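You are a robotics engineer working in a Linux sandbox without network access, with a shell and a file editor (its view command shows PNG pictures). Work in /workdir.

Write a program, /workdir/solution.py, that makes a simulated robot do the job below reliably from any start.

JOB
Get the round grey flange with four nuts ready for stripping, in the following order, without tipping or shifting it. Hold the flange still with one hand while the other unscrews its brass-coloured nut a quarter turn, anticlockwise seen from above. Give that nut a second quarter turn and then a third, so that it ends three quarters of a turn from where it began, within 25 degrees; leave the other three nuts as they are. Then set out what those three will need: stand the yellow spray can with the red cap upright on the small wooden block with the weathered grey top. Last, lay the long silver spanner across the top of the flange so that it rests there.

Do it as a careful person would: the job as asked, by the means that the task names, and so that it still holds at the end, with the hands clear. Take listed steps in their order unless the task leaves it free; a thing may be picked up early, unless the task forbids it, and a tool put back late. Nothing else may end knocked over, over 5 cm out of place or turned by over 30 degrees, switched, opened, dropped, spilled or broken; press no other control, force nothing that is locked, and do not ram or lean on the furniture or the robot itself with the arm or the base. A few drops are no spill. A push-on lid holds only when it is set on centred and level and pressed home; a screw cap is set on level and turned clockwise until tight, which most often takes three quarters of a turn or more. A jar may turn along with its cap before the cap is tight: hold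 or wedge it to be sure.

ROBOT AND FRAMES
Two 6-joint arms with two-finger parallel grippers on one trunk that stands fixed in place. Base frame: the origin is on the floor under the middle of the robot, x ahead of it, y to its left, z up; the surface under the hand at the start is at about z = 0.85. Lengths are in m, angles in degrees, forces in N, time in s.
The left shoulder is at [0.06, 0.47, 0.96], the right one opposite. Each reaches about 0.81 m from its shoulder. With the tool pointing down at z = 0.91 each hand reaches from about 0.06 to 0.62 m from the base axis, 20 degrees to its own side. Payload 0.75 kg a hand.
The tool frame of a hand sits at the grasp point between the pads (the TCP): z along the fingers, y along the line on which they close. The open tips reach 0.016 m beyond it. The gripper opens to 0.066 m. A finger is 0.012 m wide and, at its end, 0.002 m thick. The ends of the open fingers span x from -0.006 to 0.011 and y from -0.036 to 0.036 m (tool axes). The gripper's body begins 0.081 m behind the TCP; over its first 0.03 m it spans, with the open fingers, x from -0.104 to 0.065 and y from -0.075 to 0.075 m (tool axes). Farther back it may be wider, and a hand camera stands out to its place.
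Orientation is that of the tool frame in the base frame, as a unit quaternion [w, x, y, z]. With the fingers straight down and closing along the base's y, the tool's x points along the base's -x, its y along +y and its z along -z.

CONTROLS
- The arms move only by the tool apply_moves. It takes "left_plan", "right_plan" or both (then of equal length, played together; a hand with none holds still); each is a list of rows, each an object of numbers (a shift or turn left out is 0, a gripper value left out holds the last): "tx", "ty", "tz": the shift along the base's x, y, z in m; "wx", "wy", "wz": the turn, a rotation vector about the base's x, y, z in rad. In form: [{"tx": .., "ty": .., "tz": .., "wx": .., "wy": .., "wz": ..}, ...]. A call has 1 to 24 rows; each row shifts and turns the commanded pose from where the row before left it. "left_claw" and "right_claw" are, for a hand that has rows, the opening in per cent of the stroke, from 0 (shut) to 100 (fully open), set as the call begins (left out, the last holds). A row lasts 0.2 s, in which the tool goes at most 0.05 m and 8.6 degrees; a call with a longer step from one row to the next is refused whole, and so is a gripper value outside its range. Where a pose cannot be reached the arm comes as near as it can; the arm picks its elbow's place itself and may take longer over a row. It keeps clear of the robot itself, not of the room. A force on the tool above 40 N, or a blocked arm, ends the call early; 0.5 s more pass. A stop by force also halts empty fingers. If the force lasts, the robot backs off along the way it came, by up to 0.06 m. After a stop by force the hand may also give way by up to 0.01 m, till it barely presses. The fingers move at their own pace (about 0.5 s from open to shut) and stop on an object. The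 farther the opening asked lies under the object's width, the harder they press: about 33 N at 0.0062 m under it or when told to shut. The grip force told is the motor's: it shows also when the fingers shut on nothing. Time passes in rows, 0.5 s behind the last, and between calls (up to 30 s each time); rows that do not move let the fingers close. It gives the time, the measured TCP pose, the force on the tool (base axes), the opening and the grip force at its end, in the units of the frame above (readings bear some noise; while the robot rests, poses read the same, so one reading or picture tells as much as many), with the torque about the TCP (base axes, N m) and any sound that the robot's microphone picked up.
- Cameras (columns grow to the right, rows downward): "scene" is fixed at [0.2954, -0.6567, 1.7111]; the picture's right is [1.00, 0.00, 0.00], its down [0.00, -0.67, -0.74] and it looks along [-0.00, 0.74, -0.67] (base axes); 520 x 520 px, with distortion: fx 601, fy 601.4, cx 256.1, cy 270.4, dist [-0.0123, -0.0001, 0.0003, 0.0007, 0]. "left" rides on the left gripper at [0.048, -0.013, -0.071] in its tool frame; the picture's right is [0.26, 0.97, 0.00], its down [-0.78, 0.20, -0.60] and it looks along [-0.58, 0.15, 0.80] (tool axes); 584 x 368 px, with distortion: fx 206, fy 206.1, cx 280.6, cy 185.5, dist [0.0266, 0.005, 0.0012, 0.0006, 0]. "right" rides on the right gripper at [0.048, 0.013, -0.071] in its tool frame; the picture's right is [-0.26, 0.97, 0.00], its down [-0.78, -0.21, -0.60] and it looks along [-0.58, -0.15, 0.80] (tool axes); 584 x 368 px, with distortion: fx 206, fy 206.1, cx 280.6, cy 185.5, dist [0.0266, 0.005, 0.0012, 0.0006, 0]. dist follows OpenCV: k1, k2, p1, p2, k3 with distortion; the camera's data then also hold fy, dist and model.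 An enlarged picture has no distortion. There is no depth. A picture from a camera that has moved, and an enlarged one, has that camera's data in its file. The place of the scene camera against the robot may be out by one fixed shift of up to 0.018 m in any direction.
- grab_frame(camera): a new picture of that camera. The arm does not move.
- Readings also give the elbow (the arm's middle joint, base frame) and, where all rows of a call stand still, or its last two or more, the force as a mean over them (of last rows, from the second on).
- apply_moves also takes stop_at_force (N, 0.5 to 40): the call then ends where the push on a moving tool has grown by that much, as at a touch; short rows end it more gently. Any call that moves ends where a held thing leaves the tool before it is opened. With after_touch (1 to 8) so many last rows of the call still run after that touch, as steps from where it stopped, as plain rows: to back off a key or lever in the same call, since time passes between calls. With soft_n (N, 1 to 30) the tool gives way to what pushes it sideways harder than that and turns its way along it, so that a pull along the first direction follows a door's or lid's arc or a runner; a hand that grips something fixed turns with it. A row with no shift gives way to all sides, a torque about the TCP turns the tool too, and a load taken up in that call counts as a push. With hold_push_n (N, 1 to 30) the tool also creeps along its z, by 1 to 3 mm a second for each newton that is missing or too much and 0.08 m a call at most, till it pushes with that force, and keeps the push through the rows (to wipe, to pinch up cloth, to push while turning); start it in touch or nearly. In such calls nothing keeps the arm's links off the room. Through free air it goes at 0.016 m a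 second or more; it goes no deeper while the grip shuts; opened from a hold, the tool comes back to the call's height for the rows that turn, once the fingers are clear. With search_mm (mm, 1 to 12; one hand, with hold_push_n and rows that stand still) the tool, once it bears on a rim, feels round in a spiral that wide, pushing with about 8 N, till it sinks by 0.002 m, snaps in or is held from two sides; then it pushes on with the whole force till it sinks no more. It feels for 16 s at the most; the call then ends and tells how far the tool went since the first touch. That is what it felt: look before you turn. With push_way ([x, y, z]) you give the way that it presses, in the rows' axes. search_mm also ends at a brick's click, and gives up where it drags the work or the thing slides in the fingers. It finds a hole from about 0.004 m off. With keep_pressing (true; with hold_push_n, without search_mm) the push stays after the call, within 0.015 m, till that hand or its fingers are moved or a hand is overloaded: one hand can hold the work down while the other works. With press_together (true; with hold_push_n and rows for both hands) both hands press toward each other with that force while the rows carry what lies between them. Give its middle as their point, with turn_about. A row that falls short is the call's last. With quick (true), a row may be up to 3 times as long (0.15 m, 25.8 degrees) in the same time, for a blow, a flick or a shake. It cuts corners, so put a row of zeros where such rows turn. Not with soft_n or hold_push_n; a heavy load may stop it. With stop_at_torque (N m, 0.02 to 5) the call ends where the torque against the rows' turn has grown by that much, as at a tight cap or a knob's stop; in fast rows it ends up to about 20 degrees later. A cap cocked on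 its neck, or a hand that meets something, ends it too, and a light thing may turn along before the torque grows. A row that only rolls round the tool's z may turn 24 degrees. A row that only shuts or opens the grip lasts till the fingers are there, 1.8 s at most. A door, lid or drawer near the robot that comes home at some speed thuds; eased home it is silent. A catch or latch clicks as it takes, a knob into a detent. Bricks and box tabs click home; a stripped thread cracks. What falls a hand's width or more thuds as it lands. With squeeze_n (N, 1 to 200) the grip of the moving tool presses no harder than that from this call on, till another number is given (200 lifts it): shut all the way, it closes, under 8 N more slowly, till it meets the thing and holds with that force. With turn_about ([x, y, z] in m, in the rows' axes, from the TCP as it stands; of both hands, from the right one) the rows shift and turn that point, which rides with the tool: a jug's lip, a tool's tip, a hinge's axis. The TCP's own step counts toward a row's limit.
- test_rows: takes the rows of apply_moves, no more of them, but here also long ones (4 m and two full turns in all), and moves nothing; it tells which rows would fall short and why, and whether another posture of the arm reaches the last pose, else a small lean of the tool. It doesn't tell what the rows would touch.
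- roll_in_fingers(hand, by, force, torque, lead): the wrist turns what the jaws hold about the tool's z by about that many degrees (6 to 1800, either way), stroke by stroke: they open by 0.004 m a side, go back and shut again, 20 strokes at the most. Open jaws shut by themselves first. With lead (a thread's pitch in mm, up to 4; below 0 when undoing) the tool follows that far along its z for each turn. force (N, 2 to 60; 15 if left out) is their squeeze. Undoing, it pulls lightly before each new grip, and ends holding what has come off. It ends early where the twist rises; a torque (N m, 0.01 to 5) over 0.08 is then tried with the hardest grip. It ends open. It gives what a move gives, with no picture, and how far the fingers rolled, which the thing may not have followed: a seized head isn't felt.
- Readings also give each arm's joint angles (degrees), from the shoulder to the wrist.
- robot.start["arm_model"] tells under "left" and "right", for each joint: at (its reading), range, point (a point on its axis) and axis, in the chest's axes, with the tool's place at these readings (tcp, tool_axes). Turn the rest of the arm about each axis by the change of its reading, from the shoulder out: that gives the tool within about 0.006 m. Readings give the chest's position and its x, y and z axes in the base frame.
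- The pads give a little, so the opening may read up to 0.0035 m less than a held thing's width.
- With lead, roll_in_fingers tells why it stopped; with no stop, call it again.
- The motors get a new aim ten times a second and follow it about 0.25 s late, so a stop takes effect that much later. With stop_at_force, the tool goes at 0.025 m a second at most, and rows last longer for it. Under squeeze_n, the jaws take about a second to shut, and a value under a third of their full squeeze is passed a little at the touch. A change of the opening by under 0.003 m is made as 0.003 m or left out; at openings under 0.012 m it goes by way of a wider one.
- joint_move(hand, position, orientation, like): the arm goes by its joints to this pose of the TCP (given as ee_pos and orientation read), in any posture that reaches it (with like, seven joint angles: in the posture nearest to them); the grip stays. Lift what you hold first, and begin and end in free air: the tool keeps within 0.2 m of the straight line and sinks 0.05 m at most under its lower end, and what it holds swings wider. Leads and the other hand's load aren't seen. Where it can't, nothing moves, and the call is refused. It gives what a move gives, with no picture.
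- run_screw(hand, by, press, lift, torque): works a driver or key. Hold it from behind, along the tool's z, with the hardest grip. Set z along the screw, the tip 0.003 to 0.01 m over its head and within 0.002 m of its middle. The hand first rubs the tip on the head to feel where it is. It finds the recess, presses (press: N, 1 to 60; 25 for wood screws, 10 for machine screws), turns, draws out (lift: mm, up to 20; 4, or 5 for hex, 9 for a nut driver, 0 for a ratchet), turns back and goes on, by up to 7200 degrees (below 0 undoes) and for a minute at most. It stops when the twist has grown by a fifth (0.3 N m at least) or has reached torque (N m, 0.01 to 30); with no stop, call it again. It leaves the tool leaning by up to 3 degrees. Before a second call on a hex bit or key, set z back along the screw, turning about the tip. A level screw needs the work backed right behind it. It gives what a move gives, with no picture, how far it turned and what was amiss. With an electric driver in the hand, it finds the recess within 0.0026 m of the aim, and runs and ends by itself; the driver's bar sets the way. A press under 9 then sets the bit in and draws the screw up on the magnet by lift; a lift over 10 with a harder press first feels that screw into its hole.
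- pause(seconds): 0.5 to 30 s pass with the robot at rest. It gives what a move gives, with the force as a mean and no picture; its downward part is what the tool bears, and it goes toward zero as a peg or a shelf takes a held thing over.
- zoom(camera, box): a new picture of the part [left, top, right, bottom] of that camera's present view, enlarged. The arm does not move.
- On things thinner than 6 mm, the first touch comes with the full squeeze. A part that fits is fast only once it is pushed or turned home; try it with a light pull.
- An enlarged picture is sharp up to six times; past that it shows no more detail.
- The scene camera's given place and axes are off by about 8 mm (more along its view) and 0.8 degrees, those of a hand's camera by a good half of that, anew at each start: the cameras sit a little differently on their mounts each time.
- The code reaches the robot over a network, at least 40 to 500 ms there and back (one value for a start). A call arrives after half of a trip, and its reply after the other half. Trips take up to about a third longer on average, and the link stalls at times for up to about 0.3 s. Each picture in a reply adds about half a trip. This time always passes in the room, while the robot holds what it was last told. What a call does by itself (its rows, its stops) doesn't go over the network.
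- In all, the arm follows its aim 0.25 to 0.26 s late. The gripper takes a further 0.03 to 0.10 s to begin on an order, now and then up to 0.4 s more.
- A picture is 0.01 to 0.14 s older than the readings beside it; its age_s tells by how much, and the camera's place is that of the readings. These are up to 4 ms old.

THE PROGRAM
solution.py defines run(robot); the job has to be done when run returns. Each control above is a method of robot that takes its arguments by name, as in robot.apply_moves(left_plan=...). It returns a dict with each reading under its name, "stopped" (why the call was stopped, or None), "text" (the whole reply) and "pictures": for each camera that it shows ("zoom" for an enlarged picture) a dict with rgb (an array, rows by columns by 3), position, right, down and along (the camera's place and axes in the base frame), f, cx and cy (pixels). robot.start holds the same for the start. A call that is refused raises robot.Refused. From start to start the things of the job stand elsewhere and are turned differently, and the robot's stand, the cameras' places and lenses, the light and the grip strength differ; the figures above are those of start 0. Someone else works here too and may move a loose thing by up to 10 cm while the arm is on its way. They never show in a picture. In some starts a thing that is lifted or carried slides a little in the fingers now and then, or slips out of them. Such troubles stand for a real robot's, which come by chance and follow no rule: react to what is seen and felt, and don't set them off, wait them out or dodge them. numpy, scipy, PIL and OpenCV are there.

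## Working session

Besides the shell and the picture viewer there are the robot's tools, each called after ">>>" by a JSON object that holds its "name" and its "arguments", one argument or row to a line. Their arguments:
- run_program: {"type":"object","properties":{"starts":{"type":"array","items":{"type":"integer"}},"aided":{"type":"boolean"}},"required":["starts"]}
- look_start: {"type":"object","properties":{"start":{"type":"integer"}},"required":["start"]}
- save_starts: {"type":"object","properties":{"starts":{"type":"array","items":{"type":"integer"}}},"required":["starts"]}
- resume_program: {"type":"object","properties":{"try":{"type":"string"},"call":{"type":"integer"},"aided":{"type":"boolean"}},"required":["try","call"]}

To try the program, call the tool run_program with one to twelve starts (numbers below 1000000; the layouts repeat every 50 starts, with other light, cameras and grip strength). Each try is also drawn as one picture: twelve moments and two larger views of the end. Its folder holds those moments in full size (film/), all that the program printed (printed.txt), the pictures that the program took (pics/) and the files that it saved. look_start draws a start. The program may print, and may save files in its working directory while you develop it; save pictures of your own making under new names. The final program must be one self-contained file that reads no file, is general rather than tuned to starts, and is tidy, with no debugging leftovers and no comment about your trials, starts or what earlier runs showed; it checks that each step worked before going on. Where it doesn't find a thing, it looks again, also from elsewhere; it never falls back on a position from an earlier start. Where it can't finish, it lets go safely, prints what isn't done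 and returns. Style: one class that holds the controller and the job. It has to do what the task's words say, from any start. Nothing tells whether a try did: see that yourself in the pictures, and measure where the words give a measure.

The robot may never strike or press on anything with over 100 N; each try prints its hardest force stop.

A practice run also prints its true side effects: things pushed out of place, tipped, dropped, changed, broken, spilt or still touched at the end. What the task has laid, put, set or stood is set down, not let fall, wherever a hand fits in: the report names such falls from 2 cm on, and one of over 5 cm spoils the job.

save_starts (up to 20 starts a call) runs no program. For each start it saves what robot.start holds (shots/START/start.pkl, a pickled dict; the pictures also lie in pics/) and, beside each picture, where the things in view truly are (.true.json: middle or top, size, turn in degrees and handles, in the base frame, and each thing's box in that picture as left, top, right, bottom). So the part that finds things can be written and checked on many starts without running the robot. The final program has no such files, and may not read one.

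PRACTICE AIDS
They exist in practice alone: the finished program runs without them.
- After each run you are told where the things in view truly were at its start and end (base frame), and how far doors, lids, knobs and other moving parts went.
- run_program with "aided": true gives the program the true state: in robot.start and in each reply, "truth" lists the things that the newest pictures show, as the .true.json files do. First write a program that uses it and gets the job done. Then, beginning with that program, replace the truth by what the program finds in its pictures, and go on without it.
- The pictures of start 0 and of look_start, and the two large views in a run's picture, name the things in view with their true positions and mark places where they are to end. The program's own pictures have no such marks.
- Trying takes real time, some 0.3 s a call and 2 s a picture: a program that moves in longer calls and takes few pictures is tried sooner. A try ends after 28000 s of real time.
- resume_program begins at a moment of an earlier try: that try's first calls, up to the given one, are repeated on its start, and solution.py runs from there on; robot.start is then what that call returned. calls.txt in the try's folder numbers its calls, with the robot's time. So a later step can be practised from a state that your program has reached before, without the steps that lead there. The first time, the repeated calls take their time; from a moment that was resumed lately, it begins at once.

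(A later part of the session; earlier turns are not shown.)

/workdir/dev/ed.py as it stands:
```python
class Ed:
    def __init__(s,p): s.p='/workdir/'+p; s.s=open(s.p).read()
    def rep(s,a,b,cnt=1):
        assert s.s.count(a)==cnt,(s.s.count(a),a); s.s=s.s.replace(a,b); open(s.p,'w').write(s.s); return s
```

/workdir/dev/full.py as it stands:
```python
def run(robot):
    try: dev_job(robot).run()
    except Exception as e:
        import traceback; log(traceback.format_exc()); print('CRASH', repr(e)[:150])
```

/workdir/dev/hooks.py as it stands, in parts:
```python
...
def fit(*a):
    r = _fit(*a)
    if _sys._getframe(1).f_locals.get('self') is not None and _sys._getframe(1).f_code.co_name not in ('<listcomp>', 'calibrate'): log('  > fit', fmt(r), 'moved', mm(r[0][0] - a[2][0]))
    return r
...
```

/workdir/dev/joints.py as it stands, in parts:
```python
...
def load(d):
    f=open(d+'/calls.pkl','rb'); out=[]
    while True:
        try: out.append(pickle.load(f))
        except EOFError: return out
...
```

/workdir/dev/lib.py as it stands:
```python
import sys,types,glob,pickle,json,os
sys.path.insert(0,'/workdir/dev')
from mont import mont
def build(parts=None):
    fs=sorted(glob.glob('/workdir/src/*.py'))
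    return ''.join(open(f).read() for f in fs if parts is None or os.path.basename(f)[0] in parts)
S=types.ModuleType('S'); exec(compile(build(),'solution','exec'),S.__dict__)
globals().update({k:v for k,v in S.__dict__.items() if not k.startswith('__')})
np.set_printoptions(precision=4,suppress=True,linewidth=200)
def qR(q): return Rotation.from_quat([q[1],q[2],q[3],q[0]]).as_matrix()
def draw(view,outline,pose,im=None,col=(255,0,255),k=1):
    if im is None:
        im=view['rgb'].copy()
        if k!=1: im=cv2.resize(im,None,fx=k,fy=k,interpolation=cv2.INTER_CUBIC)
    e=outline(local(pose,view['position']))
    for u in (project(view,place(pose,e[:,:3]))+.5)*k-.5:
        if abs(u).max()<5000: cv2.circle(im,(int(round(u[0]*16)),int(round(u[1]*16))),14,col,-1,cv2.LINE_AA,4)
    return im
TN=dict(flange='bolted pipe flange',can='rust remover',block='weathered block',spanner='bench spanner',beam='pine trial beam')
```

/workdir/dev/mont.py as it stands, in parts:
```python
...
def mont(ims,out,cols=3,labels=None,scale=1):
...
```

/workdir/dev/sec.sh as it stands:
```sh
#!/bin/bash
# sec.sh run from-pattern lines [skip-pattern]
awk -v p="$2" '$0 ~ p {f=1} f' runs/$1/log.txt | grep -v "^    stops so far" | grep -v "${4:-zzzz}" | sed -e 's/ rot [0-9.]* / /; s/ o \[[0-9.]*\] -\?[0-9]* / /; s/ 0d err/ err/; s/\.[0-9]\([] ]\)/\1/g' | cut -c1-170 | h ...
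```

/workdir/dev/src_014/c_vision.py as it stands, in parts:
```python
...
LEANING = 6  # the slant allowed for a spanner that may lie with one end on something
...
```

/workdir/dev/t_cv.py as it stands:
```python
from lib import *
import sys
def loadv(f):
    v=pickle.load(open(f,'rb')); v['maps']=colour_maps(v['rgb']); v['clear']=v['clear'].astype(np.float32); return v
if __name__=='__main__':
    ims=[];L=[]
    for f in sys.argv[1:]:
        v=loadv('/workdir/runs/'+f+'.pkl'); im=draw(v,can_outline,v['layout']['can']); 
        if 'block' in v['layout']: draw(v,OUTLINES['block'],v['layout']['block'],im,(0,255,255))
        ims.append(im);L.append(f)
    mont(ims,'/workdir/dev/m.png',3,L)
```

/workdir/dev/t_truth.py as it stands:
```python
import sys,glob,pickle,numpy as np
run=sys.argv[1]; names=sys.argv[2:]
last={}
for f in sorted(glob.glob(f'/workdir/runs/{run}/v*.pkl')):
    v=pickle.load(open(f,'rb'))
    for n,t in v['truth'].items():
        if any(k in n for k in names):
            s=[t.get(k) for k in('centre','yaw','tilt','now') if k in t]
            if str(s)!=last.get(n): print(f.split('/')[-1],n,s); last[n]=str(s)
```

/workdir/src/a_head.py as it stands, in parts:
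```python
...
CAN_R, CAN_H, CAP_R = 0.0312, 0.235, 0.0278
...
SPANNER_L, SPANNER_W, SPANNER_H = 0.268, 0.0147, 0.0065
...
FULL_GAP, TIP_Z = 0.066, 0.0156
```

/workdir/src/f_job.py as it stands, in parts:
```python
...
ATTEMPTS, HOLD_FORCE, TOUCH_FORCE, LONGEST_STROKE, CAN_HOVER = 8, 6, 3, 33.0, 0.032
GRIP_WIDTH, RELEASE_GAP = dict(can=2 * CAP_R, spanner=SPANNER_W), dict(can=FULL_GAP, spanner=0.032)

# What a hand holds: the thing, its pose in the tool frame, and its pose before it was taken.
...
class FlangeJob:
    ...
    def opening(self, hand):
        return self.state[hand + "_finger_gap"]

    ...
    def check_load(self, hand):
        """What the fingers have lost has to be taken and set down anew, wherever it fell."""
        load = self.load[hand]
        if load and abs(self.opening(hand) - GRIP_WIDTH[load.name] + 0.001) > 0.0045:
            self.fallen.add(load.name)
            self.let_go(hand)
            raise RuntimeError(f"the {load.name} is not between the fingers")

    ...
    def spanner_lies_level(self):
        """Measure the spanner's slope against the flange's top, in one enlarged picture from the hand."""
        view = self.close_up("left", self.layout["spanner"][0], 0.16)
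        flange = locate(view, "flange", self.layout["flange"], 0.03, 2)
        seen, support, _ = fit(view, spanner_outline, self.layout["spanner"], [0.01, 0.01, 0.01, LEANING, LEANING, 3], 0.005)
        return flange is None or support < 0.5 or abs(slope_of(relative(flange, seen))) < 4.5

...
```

>>> {"name": "resume_program", "arguments": {
  "try": "016_start6",
  "call": 149,
  "aided": true
}}

```text
start 6: the program ran to its end; ended at 259 s after 22 calls; force stops 0; side effects: none; picture: runs/018_start6/film.png
truly, at the start (base frame, m): bolted pipe flange middle [0.546, 0.139, 0.867], turned 78.0 degrees; brass flange nut middle [0.501, 0.11, 0.896], turned to 1080.0 degrees (shut 0.0, open 1440.0); rust remover middle [0.376, -0.209, 0.967], turned -173.0 degrees; weathered block middle [0.372, 0.061, 0.87], turned 99.0 degrees; bench spanner middle [0.238, 0.301, 0.853], turned -80.0 degrees; nut collar middle [0.501, 0.11, 0.89], slid to 0.0053 (shut -0.001, open 0.009); rusty flange nut middle [0.517, 0.184, 0.891], turned to -0.0 degrees (shut 0.0, open 1440.0); impact wrench socket middle [0.568, -0.622, 1.087], turned to 0.0 degrees (shut 0.0, open 360.0); nut collar middle [0.517, 0.184, 0.885], slid to -0.0 (shut -0.001, open 0.009); first brass screw middle [0.54, -0.35, 0.931], slid to 0.0 (shut 0.0, open 0.029); trigger middle [0.641, -0.516, 1.029], slid to -0.0 (shut 0.0, open 0.008); zinc flange nut middle [0.575, 0.094, 0.891], turned to -0.0 degrees (shut 0.0, open 1440.0); black flange nut middle [0.591, 0.168, 0.891], turned to -0.0 degrees (shut 0.0, open 1440.0); nut collar middle [0.575, 0.094, 0.885], slid to -0.0 (shut -0.001, open 0.009); outer nail middle [0.54, -0.03, 0.93], slid to 0.0 (shut 0.0, open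 0.03); nut collar middle [0.591, 0.168, 0.885], slid to -0.0 (shut -0.001, open 0.009)
truly, at the end (base frame, m): bolted pipe flange middle [0.546, 0.139, 0.867], turned 78.0 degrees; brass flange nut middle [0.5, 0.109, 0.898], turned to 1344.5 degrees (shut 0.0, open 1440.0); rust remover middle [0.377, -0.209, 0.968], turned -173.0 degrees; weathered block middle [0.372, 0.061, 0.87], turned 99.0 degrees; bench spanner middle [0.238, 0.301, 0.853], turned -80.0 degrees; second brass screw middle [0.54, -0.27, 0.931], slid to 0.0 (shut 0.0, open 0.029); black screw middle [0.54, -0.19, 0.902], slid to 0.029 (shut 0.0, open 0.029); inner nail middle [0.54, -0.1, 0.93], slid to 0.0 (shut 0.0, open 0.03); pine trial beam middle [0.54, -0.19, 0.885], turned 90.0 degrees; outer nail middle [0.54, -0.03, 0.93], slid to 0.0 (shut 0.0, open 0.03); claw hammer middle [0.67, -0.216, 0.862], turned -90.0 degrees; nut collar middle [0.5, 0.109, 0.892], slid to 0.0065 (shut -0.001, open 0.009); bracket with rivet middle [0.53, 0.39, 0.885], turned 90.0 degrees; zinc flange nut middle [0.575, 0.093, 0.891], turned to -0.0 degrees (shut 0.0, open 1440.0); nut collar middle [0.575, 0.093, 0.885], slid to -0.0 (shut -0.001, open 0.009); rusty flange nut middle [0.516, 0.184, 0.891], turned to -0.0 degrees (shut 0.0, open 1440.0)
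truly, parts that move: brass flange nut turns from 0 (shut) to 1440 (open) degrees: 1080 at the start, 1080 to 1344.5 on the way, 1344.5 at the end; nut collar slides from -1 (shut) to 9 (open) mm: 5.3 at the start, -0 to 6.5 on the way, -0 at the end; rusty flange nut turns from 0 (shut) to 1440 (open) degrees: -0 at the start, -0 to -0 on the way, -0 at the end; impact wrench socket turns from 0 (shut) to 360 (open) degrees: 0 at the start, 0 to 0 on the way, 0 at the end; first brass screw slides from 0 (shut) to 29 (open) mm: 0 at the start, 0 to 0 on the way, 0 at the end; trigger slides from 0 (shut) to 8 (open) mm: -0 at the start, -0 to -0 on the way, -0 at the end; zinc flange nut turns from 0 (shut) to 1440 (open) degrees: -0 at the start, -0 to -0 on the way, -0 at the end; black flange nut turns from 0 (shut) to 1440 (open) degrees: -0 at the start, -0 to -0 on the way, -0 at the end
here [-0.6 1.3 0.0] 49.9
fwd6 [4.7 2.9 -0.1] 49.0
fwd12 [10.0 8.3 0.0] 47.3
fwd18 [13.4 10.7 0.2] 46.4
low [-0.9 0.2 -12.4] 50.8
```

```bash
cd /workdir/dev && ls ../runs/018_start6/v*; python3 t_truth.py 013_start6 "rust rem"; python3 - <<'E'
from t_cv import *
fs=sorted(glob.glob('/workdir/runs/018_start6/v*.pkl'))
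mont([loadv(f)['rgb'] for f in fs],'/workdir/dev/m.png',2,[f[-14:] for f in fs],1)
E
```

```text
../runs/018_start6/v002_scene.pkl
../runs/018_start6/v003_right.pkl
../runs/018_start6/v010_scene.pkl
../runs/018_start6/v011_right.pkl
v000_left.pkl rust remover [[0.376, -0.209, 0.967], -173.0, 0]
v170_scene.pkl rust remover [[0.363, 0.068, 1.028], -151.0, 0]
v180_scene.pkl rust remover [[0.387, -0.202, 0.968], -173.0, 0]
v197_scene.pkl rust remover [[0.362, 0.068, 1.038], -150.0, 1]
v205_scene.pkl rust remover [[0.37, 0.054, 1.008], -151.0, 1]
v211_scene.pkl rust remover [[0.37, 0.052, 1.008], -151.0, 0]
```

View /workdir/dev/m.png

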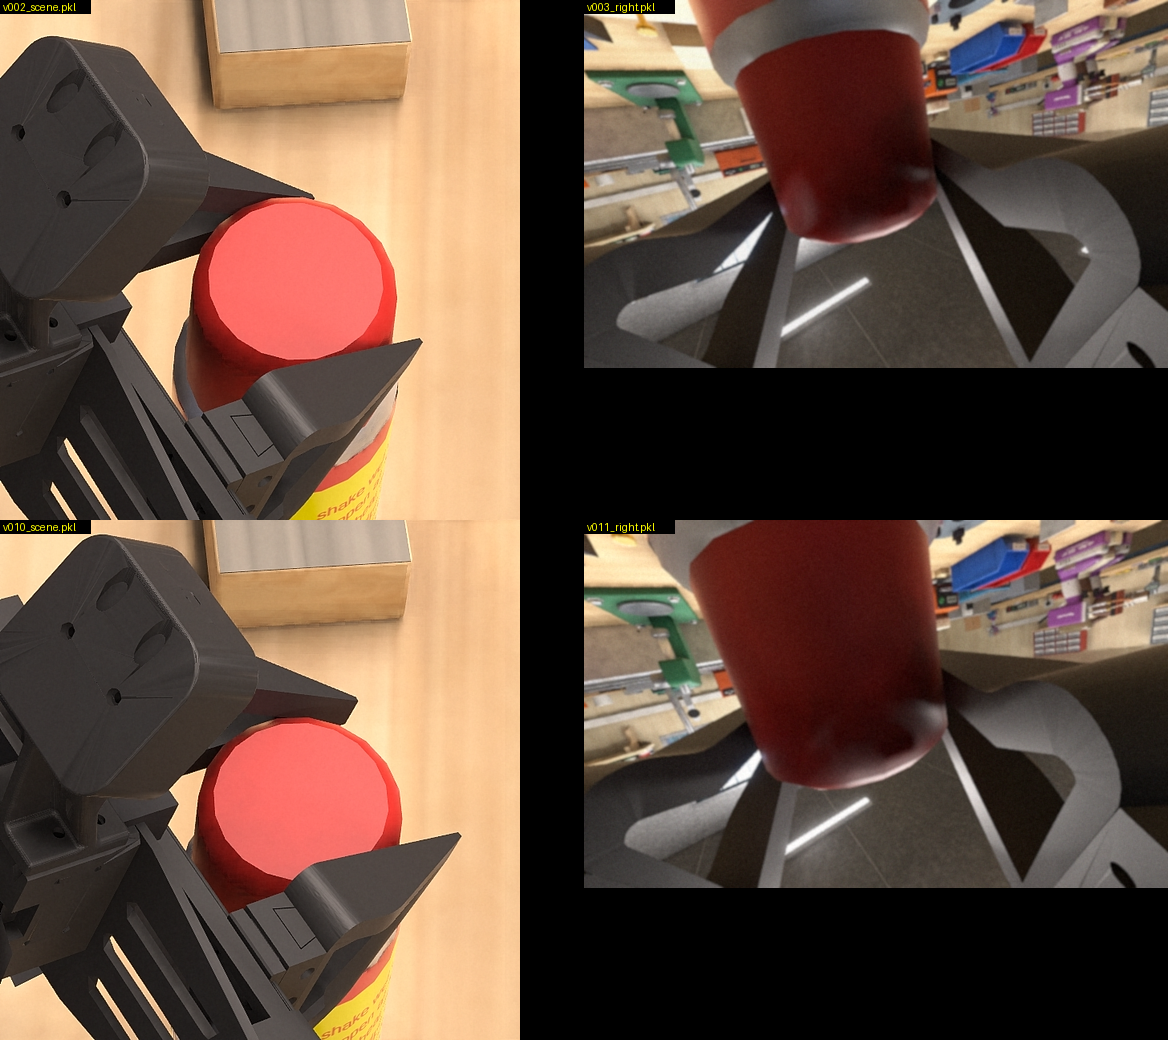

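```bash
cd /workdir && python3 - <<'E'
import sys; sys.path.insert(0,'dev')
from ed import Ed
Ed('src/f_job.py').rep('''GRIP_WIDTH, RELEASE_GAP = dict(can=2 * CAP_R, spanner=SPANNER_W), dict(can=FULL_GAP, spanner=0.032)
''','''HELD_GAPS, RELEASE_GAP = dict(can=(0.046, 0.059), spanner=(0.009, 0.018)), dict(can=FULL_GAP, spanner=0.032)
''').rep('''        if load and abs(self.opening(hand) - GRIP_WIDTH[load.name] + 0.001) > 0.0045:
''','''        if load and not HELD_GAPS[load.name][0] < self.opening(hand) < HELD_GAPS[load.name][1]:
''')
E
bash dev/sec.sh 016_start11 "== lay_spanner" 120 "face_brass\|fit_nut\|skew\|^  v\|settle"; python3 dev/t_truth.py 016_start11 spanner
```

```text
== lay_spanner
  > best_fit (flange, 0.8) -> ([535 250 848] yaw 0 tilt 0.0)
  > fit (([537 248 849] yaw -0 tilt 0.0), 0.9455, 1) moved [2 -1 1]
  > best_fit (spanner, 0.8) -> ([360 356 850] yaw 99 tilt 0.2)
#167 t292 L1 left_claw=100 [309 379 1161] cmd [0 0 0] err [0 0 0] F [2 -1 2] gap 65 0N 
#168 t295 L13 [300 379 1048] cmd [-5 -2 -112] 1d err [-3 2 -0] F [12 -3 7] gap 65 0N 
  > best_fit (spanner, 2) -> ([361 353 854] yaw 99 tilt 0.3)
  > spanner_on_flange () -> False
  > plan_spanner () -> (([-3 0 15] yaw -0 tilt 178.0), ([0 0 34] yaw 57 tilt 0.0))
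== pick_spanner
#170 t302 L13 [357 351 966] cmd [61 -30 -84] 60d err [-4 1 1] F [-10 4 -1] gap 65 0N 
#171 t304 L3 [363 348 957] cmd [4 -1 -11] err [1 -0 2] F [-3 1 4] gap 65 0N 
  > fit (([362 356 851] yaw 99 tilt 0.1), 0.7059, 0.6439) moved [1 3 1]
#173 t305 L5 [364 350 921] cmd [-0 3 -38] err [1 -2 2] F [1 -1 6] gap 65 0N 
#174 t307 L3 [363 352 907] cmd [-1 2 -14] err [0 0 -0] F [2 -1 7] gap 65 0N 
  > fit (([360 362 855] yaw 99 tilt 0.1), 0.8526, 0.6288) moved [-1 6 5]
#176 t308 L1 left_claw=60 [363 352 906] cmd [0 0 0] err [-0 0 -1] F [-2 -0 4] gap 39 0N 
#177 t310 L3 [361 358 886] cmd [-1 6 -19] err [-0 -0 0] F [2 -2 7] gap 39 0N 
#178 t310 L2 [361 358 880] cmd [0 0 -7] err [0 -0 0] F [2 -1 8] gap 39 0N 
#179 t314 L14 hold_push_n=3 [362 359 866] cmd [0 0 0] err [0 0 -13] F [2 -1 13] gap 39 0N 
#180 t317 L14 hold_push_n=3 [362 359 866] cmd [0 0 0] err [-0 0 0] F [1 -2 12] gap 39 0N 
#181 t318 L1 left_claw=0 [363 359 866] cmd [0 0 0] err [1 0 -0] F [7 -2 12] gap 15 33N 
#182 t320 L6 [355 360 901] cmd [0 0 50] 1d err [-8 1 -14] F [0 -0 -12] gap 15 33N 
#183 t323 L24 [386 346 959] cmd [183 -115 51] 19d err [-153 101 6] F [7 -2 2] gap 0 25N stopped in row 6 (left hand): the held thing left the tool; the commanded pose is 
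    stopped in row 6 (left hand): the held thing left the tool; the commanded pose is now the measured one
== let_go
  = slope -0 in at_rest [382 350 945]
#184 t324 L1 left_claw=48 [386 346 959] cmd [0 0 0] err [-0 0 0] F [-0 0 0] gap 31 0N 
#185 t326 L9 [393 349 1039] cmd [5 4 89] err [1 -1 -9] F [2 -1 -9] gap 31 0N 
!!! Trouble: the spanner is not between the fingers.
== withdraw
#186 t330 L13 [307 381 1165] cmd [-89 31 119] 59d err [3 0 6] F [2 0 -9] gap 31 0N 
#187 t331 L1 left_claw=100 [307 381 1166] cmd [0 0 0] err [-0 0 1] F [-1 -0 -9] gap 66 0N 
== lay_spanner
  > best_fit (flange, 0.8) -> ([535 250 848] yaw 0 tilt 0.0)
  > fit (([537 248 850] yaw -0 tilt 0.1), 0.9438, 1) moved [2 -2 1]
  > best_fit (spanner, 0.8) -> ([362 352 850] yaw 100 tilt 0.2)
#190 t338 L1 left_claw=100 [307 381 1168] cmd [0 0 0] err [0 -0 1] F [3 -1 -3] gap 66 0N 
#191 t342 L13 [304 376 1048] cmd [-0 -7 -119] 1d err [-2 2 0] F [12 -4 7] gap 66 0N 
  > best_fit (spanner, 2) -> ([362 348 853] yaw 100 tilt 0.4)
  > spanner_on_flange () -> False
  > plan_spanner () -> (([-4 0 16] yaw -0 tilt 170.0), ([6 -5 34] yaw 141 tilt 0.0))
== pick_spanner
#193 t349 L13 [357 345 966] cmd [59 -31 -83] 59d err [-6 0 1] F [-12 2 -2] gap 66 0N 
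#194 t350 L3 [364 344 957] cmd [6 -0 -10] err [0 -0 1] F [-8 1 1] gap 66 0N 
  > fit (([364 352 852] yaw 100 tilt 0.0), 0.7593, 0.5985) moved [1 3 2]
#196 t352 L5 [369 347 923] cmd [1 4 -37] err [3 -1 3] F [2 -2 8] gap 66 0N 
#197 t353 L3 [365 348 909] cmd [-3 1 -15] err [0 0 0] F [1 -0 8] gap 66 0N 
  > fit (([363 356 854] yaw 100 tilt 0.1), 0.8548, 0.6136) moved [-0 4 4]
#199 t354 L1 left_claw=60 [365 348 907] cmd [0 0 0] err [-0 0 -1] F [-4 1 3] gap 39 0N 
#200 t356 L3 [364 351 888] cmd [-0 3 -20] err [0 -0 0] F [2 -1 8] gap 39 0N 
#201 t356 L2 [364 352 880] cmd [-0 0 -7] err [0 -0 -0] F [1 -1 7] gap 39 0N 
#202 t360 L14 hold_push_n=3 [364 353 868] cmd [0 0 0] err [-0 1 -12] F [0 1 9] gap 39 0N 
#203 t363 L14 hold_push_n=3 [364 353 867] cmd [0 0 0] err [0 0 -0] F [3 -0 13] gap 40 0N 
#204 t364 L1 left_claw=0 [363 352 867] cmd [0 0 0] err [-1 -0 -0] F [-2 0 15] gap 15 33N 
#205 t366 L6 [359 354 901] cmd [0 0 50] 1d err [-3 2 -16] F [0 -1 -12] gap 15 33N 
#206 t368 L3 [364 353 917] cmd [3 -2 16] err [0 0 -0] F [1 -0 -12] gap 15 33N 
#207 t373 L24 [552 253 960] cmd [184 -99 37] 102d err [3 -0 5] F [-21 12 -7] gap 15 34N 
  > best_fit (flange, 2) -> ([539 246 850] yaw 0 tilt 0.2)
  > level (left) -> ([539 247 850] yaw -0 tilt 0.0)
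  > level_on_flange (left) -> True
#209 t375 L3 [552 250 944] cmd [-1 -1 -20] err [1 -0 5] F [2 -1 5] gap 15 33N 
#210 t376 L3 [549 251 922] cmd [-1 0 -21] err [-1 0 -0] F [4 -2 5] gap 15 33N 
#211 t377 L2 [550 251 914] cmd [1 -0 -7] err [-0 -0 -0] F [3 -2 4] gap 15 33N 
== put_down
#212 t380 L14 hold_push_n=3 [550 251 901] cmd [0 0 0] err [0 0 -13] F [5 -2 8] gap 15 33N 
#213 t384 L14 hold_push_n=3 [550 251 901] cmd [0 0 0] err [-0 0 0] F [4 -3 6] gap 15 33N 
== let_go
  = slope 0 in at_rest [545 251 885]
#214 t386 L1 left_claw=48 [550 251 901] cmd [0 0 0] err [0 -0 0] F [1 0 1] gap 31 0N 
#215 t388 L9 [537 244 968] cmd [-13 -7 88] 1d err [1 0 -21] F [-0 2 -9] gap 31 0N 
#216 t389 L1 left_claw=100 [537 243 969] cmd [0 0 0] err [-0 -0 0] F [1 1 -8] gap 65 0N 
#217 t392 L13 [493 272 1058] cmd [-47 32 79] 47d err [3 -3 9] F [16 -9 5] gap 65 0N 
  > best_fit (spanner, 2) -> ([551 252 885] yaw -157 tilt 0.3)
  = slope -0 in at_rest [551 252 885]
  > spanner_on_flange () -> True
  > best_fit (flange, 2) -> ([538 246 849] yaw 0 tilt 0.5)
  > fit (([552 253 885] yaw -157 tilt 4.2), 0.4497, 0.9091) moved [1 0 -0]
  > spanner_lies_level () -> True
  = truth {'centre': [0.552, 0.254, 0.887], 'yaw': -157.0, 'tilt': 0}
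== withdraw
#220 t399 L13 [305 381 1173] cmd [-189 108 100] 4d err [1 0 14] F [10 -4 8] gap 65 0N 
!!! Done: the nut is turned by 269 degrees, the can and the spanner are set out.
v000_left.pkl bench spanner [[0.363, 0.356, 0.853], 100.0, 0]
v188_scene.pkl bench spanner [[0.366, 0.352, 0.853], 101.0, 0]
v208_left.pkl bench spanner [[0.554, 0.256, 0.946], -157.0, 2]
v218_left.pkl bench spanner [[0.552, 0.254, 0.887], -157.0, 0]
```

```bash
cd /workdir/dev && grep -B4 "spanner_lies_level" ../runs/016*/log.txt | grep "v[0-9]\|fit ((" | cut -c1-160; cat > t_tmp.py <<'E'
from t_cv import *
ims=[];L=[]
for r in ('6','11','14','17'):
    f=sorted(glob.glob(f'/workdir/runs/016_start{r}/v*_left.pkl'))[-1]
    v=loadv(f); seen,sup,_=fit(v,spanner_outline,v['layout']['spanner'],[0.01, 0.01, 0.01, LEANING, LEANING, 3], 0.005)
    ims.append(draw(v,spanner_outline,seen)); L.append(f'{r} {sup:.2f}')
mont(ims,'/workdir/dev/m.png',2,L,1)
E
python3 t_tmp.py
```

```text
../runs/016_start11/log.txt-  v219_left
../runs/016_start11/log.txt-  > fit (([552.8 253.1 885.1] yaw -157.9 tilt 4.2), 0.4497, 0.9091) moved [1.5 0.8 -0.0]
../runs/016_start14/log.txt-  v257_left
../runs/016_start14/log.txt-  > fit (([580.1 145.4 890.2] yaw -27.6 tilt 2.3), 0.629, 0.8712) moved [-0.2 0.3 1.8]
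../runs/016_start17/log.txt-  v242_left
../runs/016_start17/log.txt-  > fit (([545.3 104.8 885.0] yaw 124.6 tilt 1.4), 0.7058, 1) moved [0.6 0.2 -1.2]
../runs/016_start6/log.txt-  v262_left
../runs/016_start6/log.txt-  > fit (([536.9 145.4 898.1] yaw -19.7 tilt 1.3), 0.622, 0.7576) moved [-2.7 1.9 5.2]
```

View /workdir/dev/m.png

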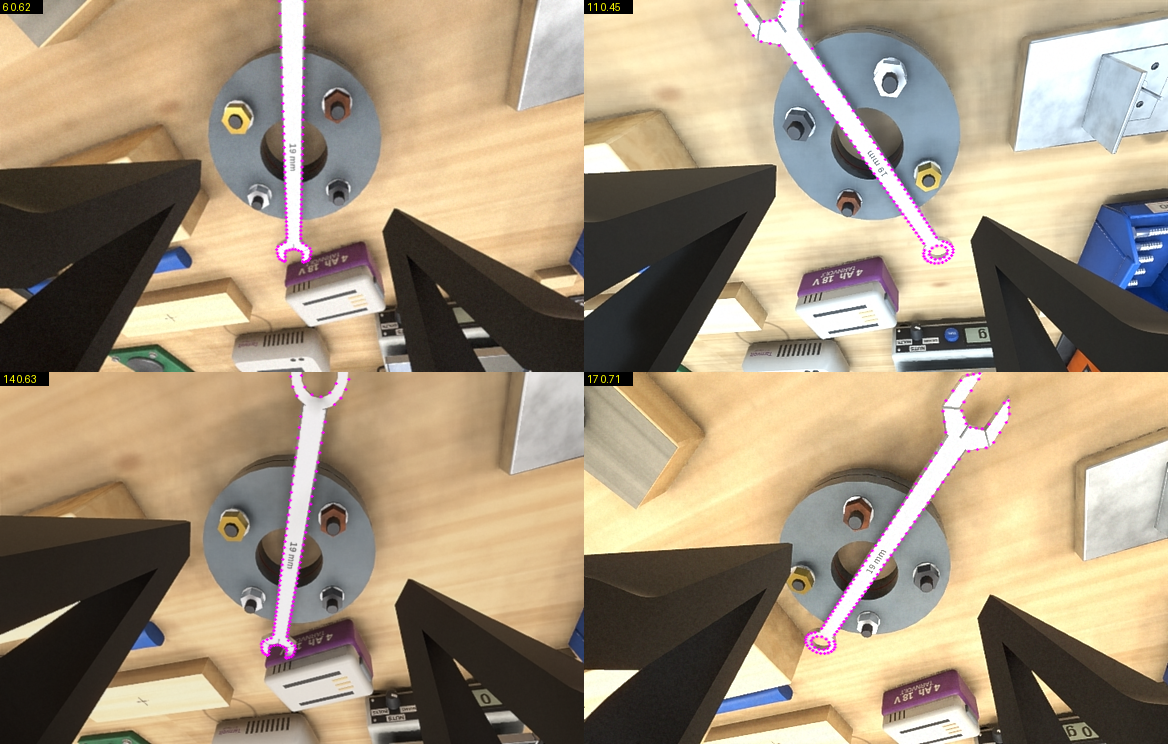

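```bash
cd /workdir && python3 - <<'E'
import sys; sys.path.insert(0,'dev')
from ed import Ed
Ed('src/f_job.py').rep('flange is None or support < 0.5 or','flange is None or support < 0.35 or')
E
python3 dev/mk.py full.py; ls runs | sed 's/.*start//' | sort -n | uniq | tr '\n' ' '; grep -H -B1 "^    stopped.*held thing" runs/01*/log.txt | grep "#" | cut -c1-120
```

```text
0 1 2 3 4 5 6 7 8 10 11 14 16 17 21 23 26 runs/013_start11/log.txt-#249 t458 L24 [368.7 356.5 982.4] cmd [176.0 -102.7 67.4] 96d err [-169.4 100.6 -0.9] rot 94.8 
runs/013_start11/log.txt-#282 t519 L4 [544.2 247.9 929.7] cmd [-0.2 -1.3 -31.1] 0d err [-0.3 -1.3 3.0] rot 1.0 F [1 -1 1
runs/014_start0/log.txt-#219 t356 R8 [357.0 -204.8 1129.3] cmd [0.0 0.0 79.3] 1d err [1.2 3.2 -16.5] rot 2.0 F [-3 -4 -6
runs/016_start11/log.txt-#183 t323 L24 [386.4 346.9 959.9] cmd [183.6 -115.4 51.8] 19d err [-153.0 101.4 6.4] rot 17.2 F
```

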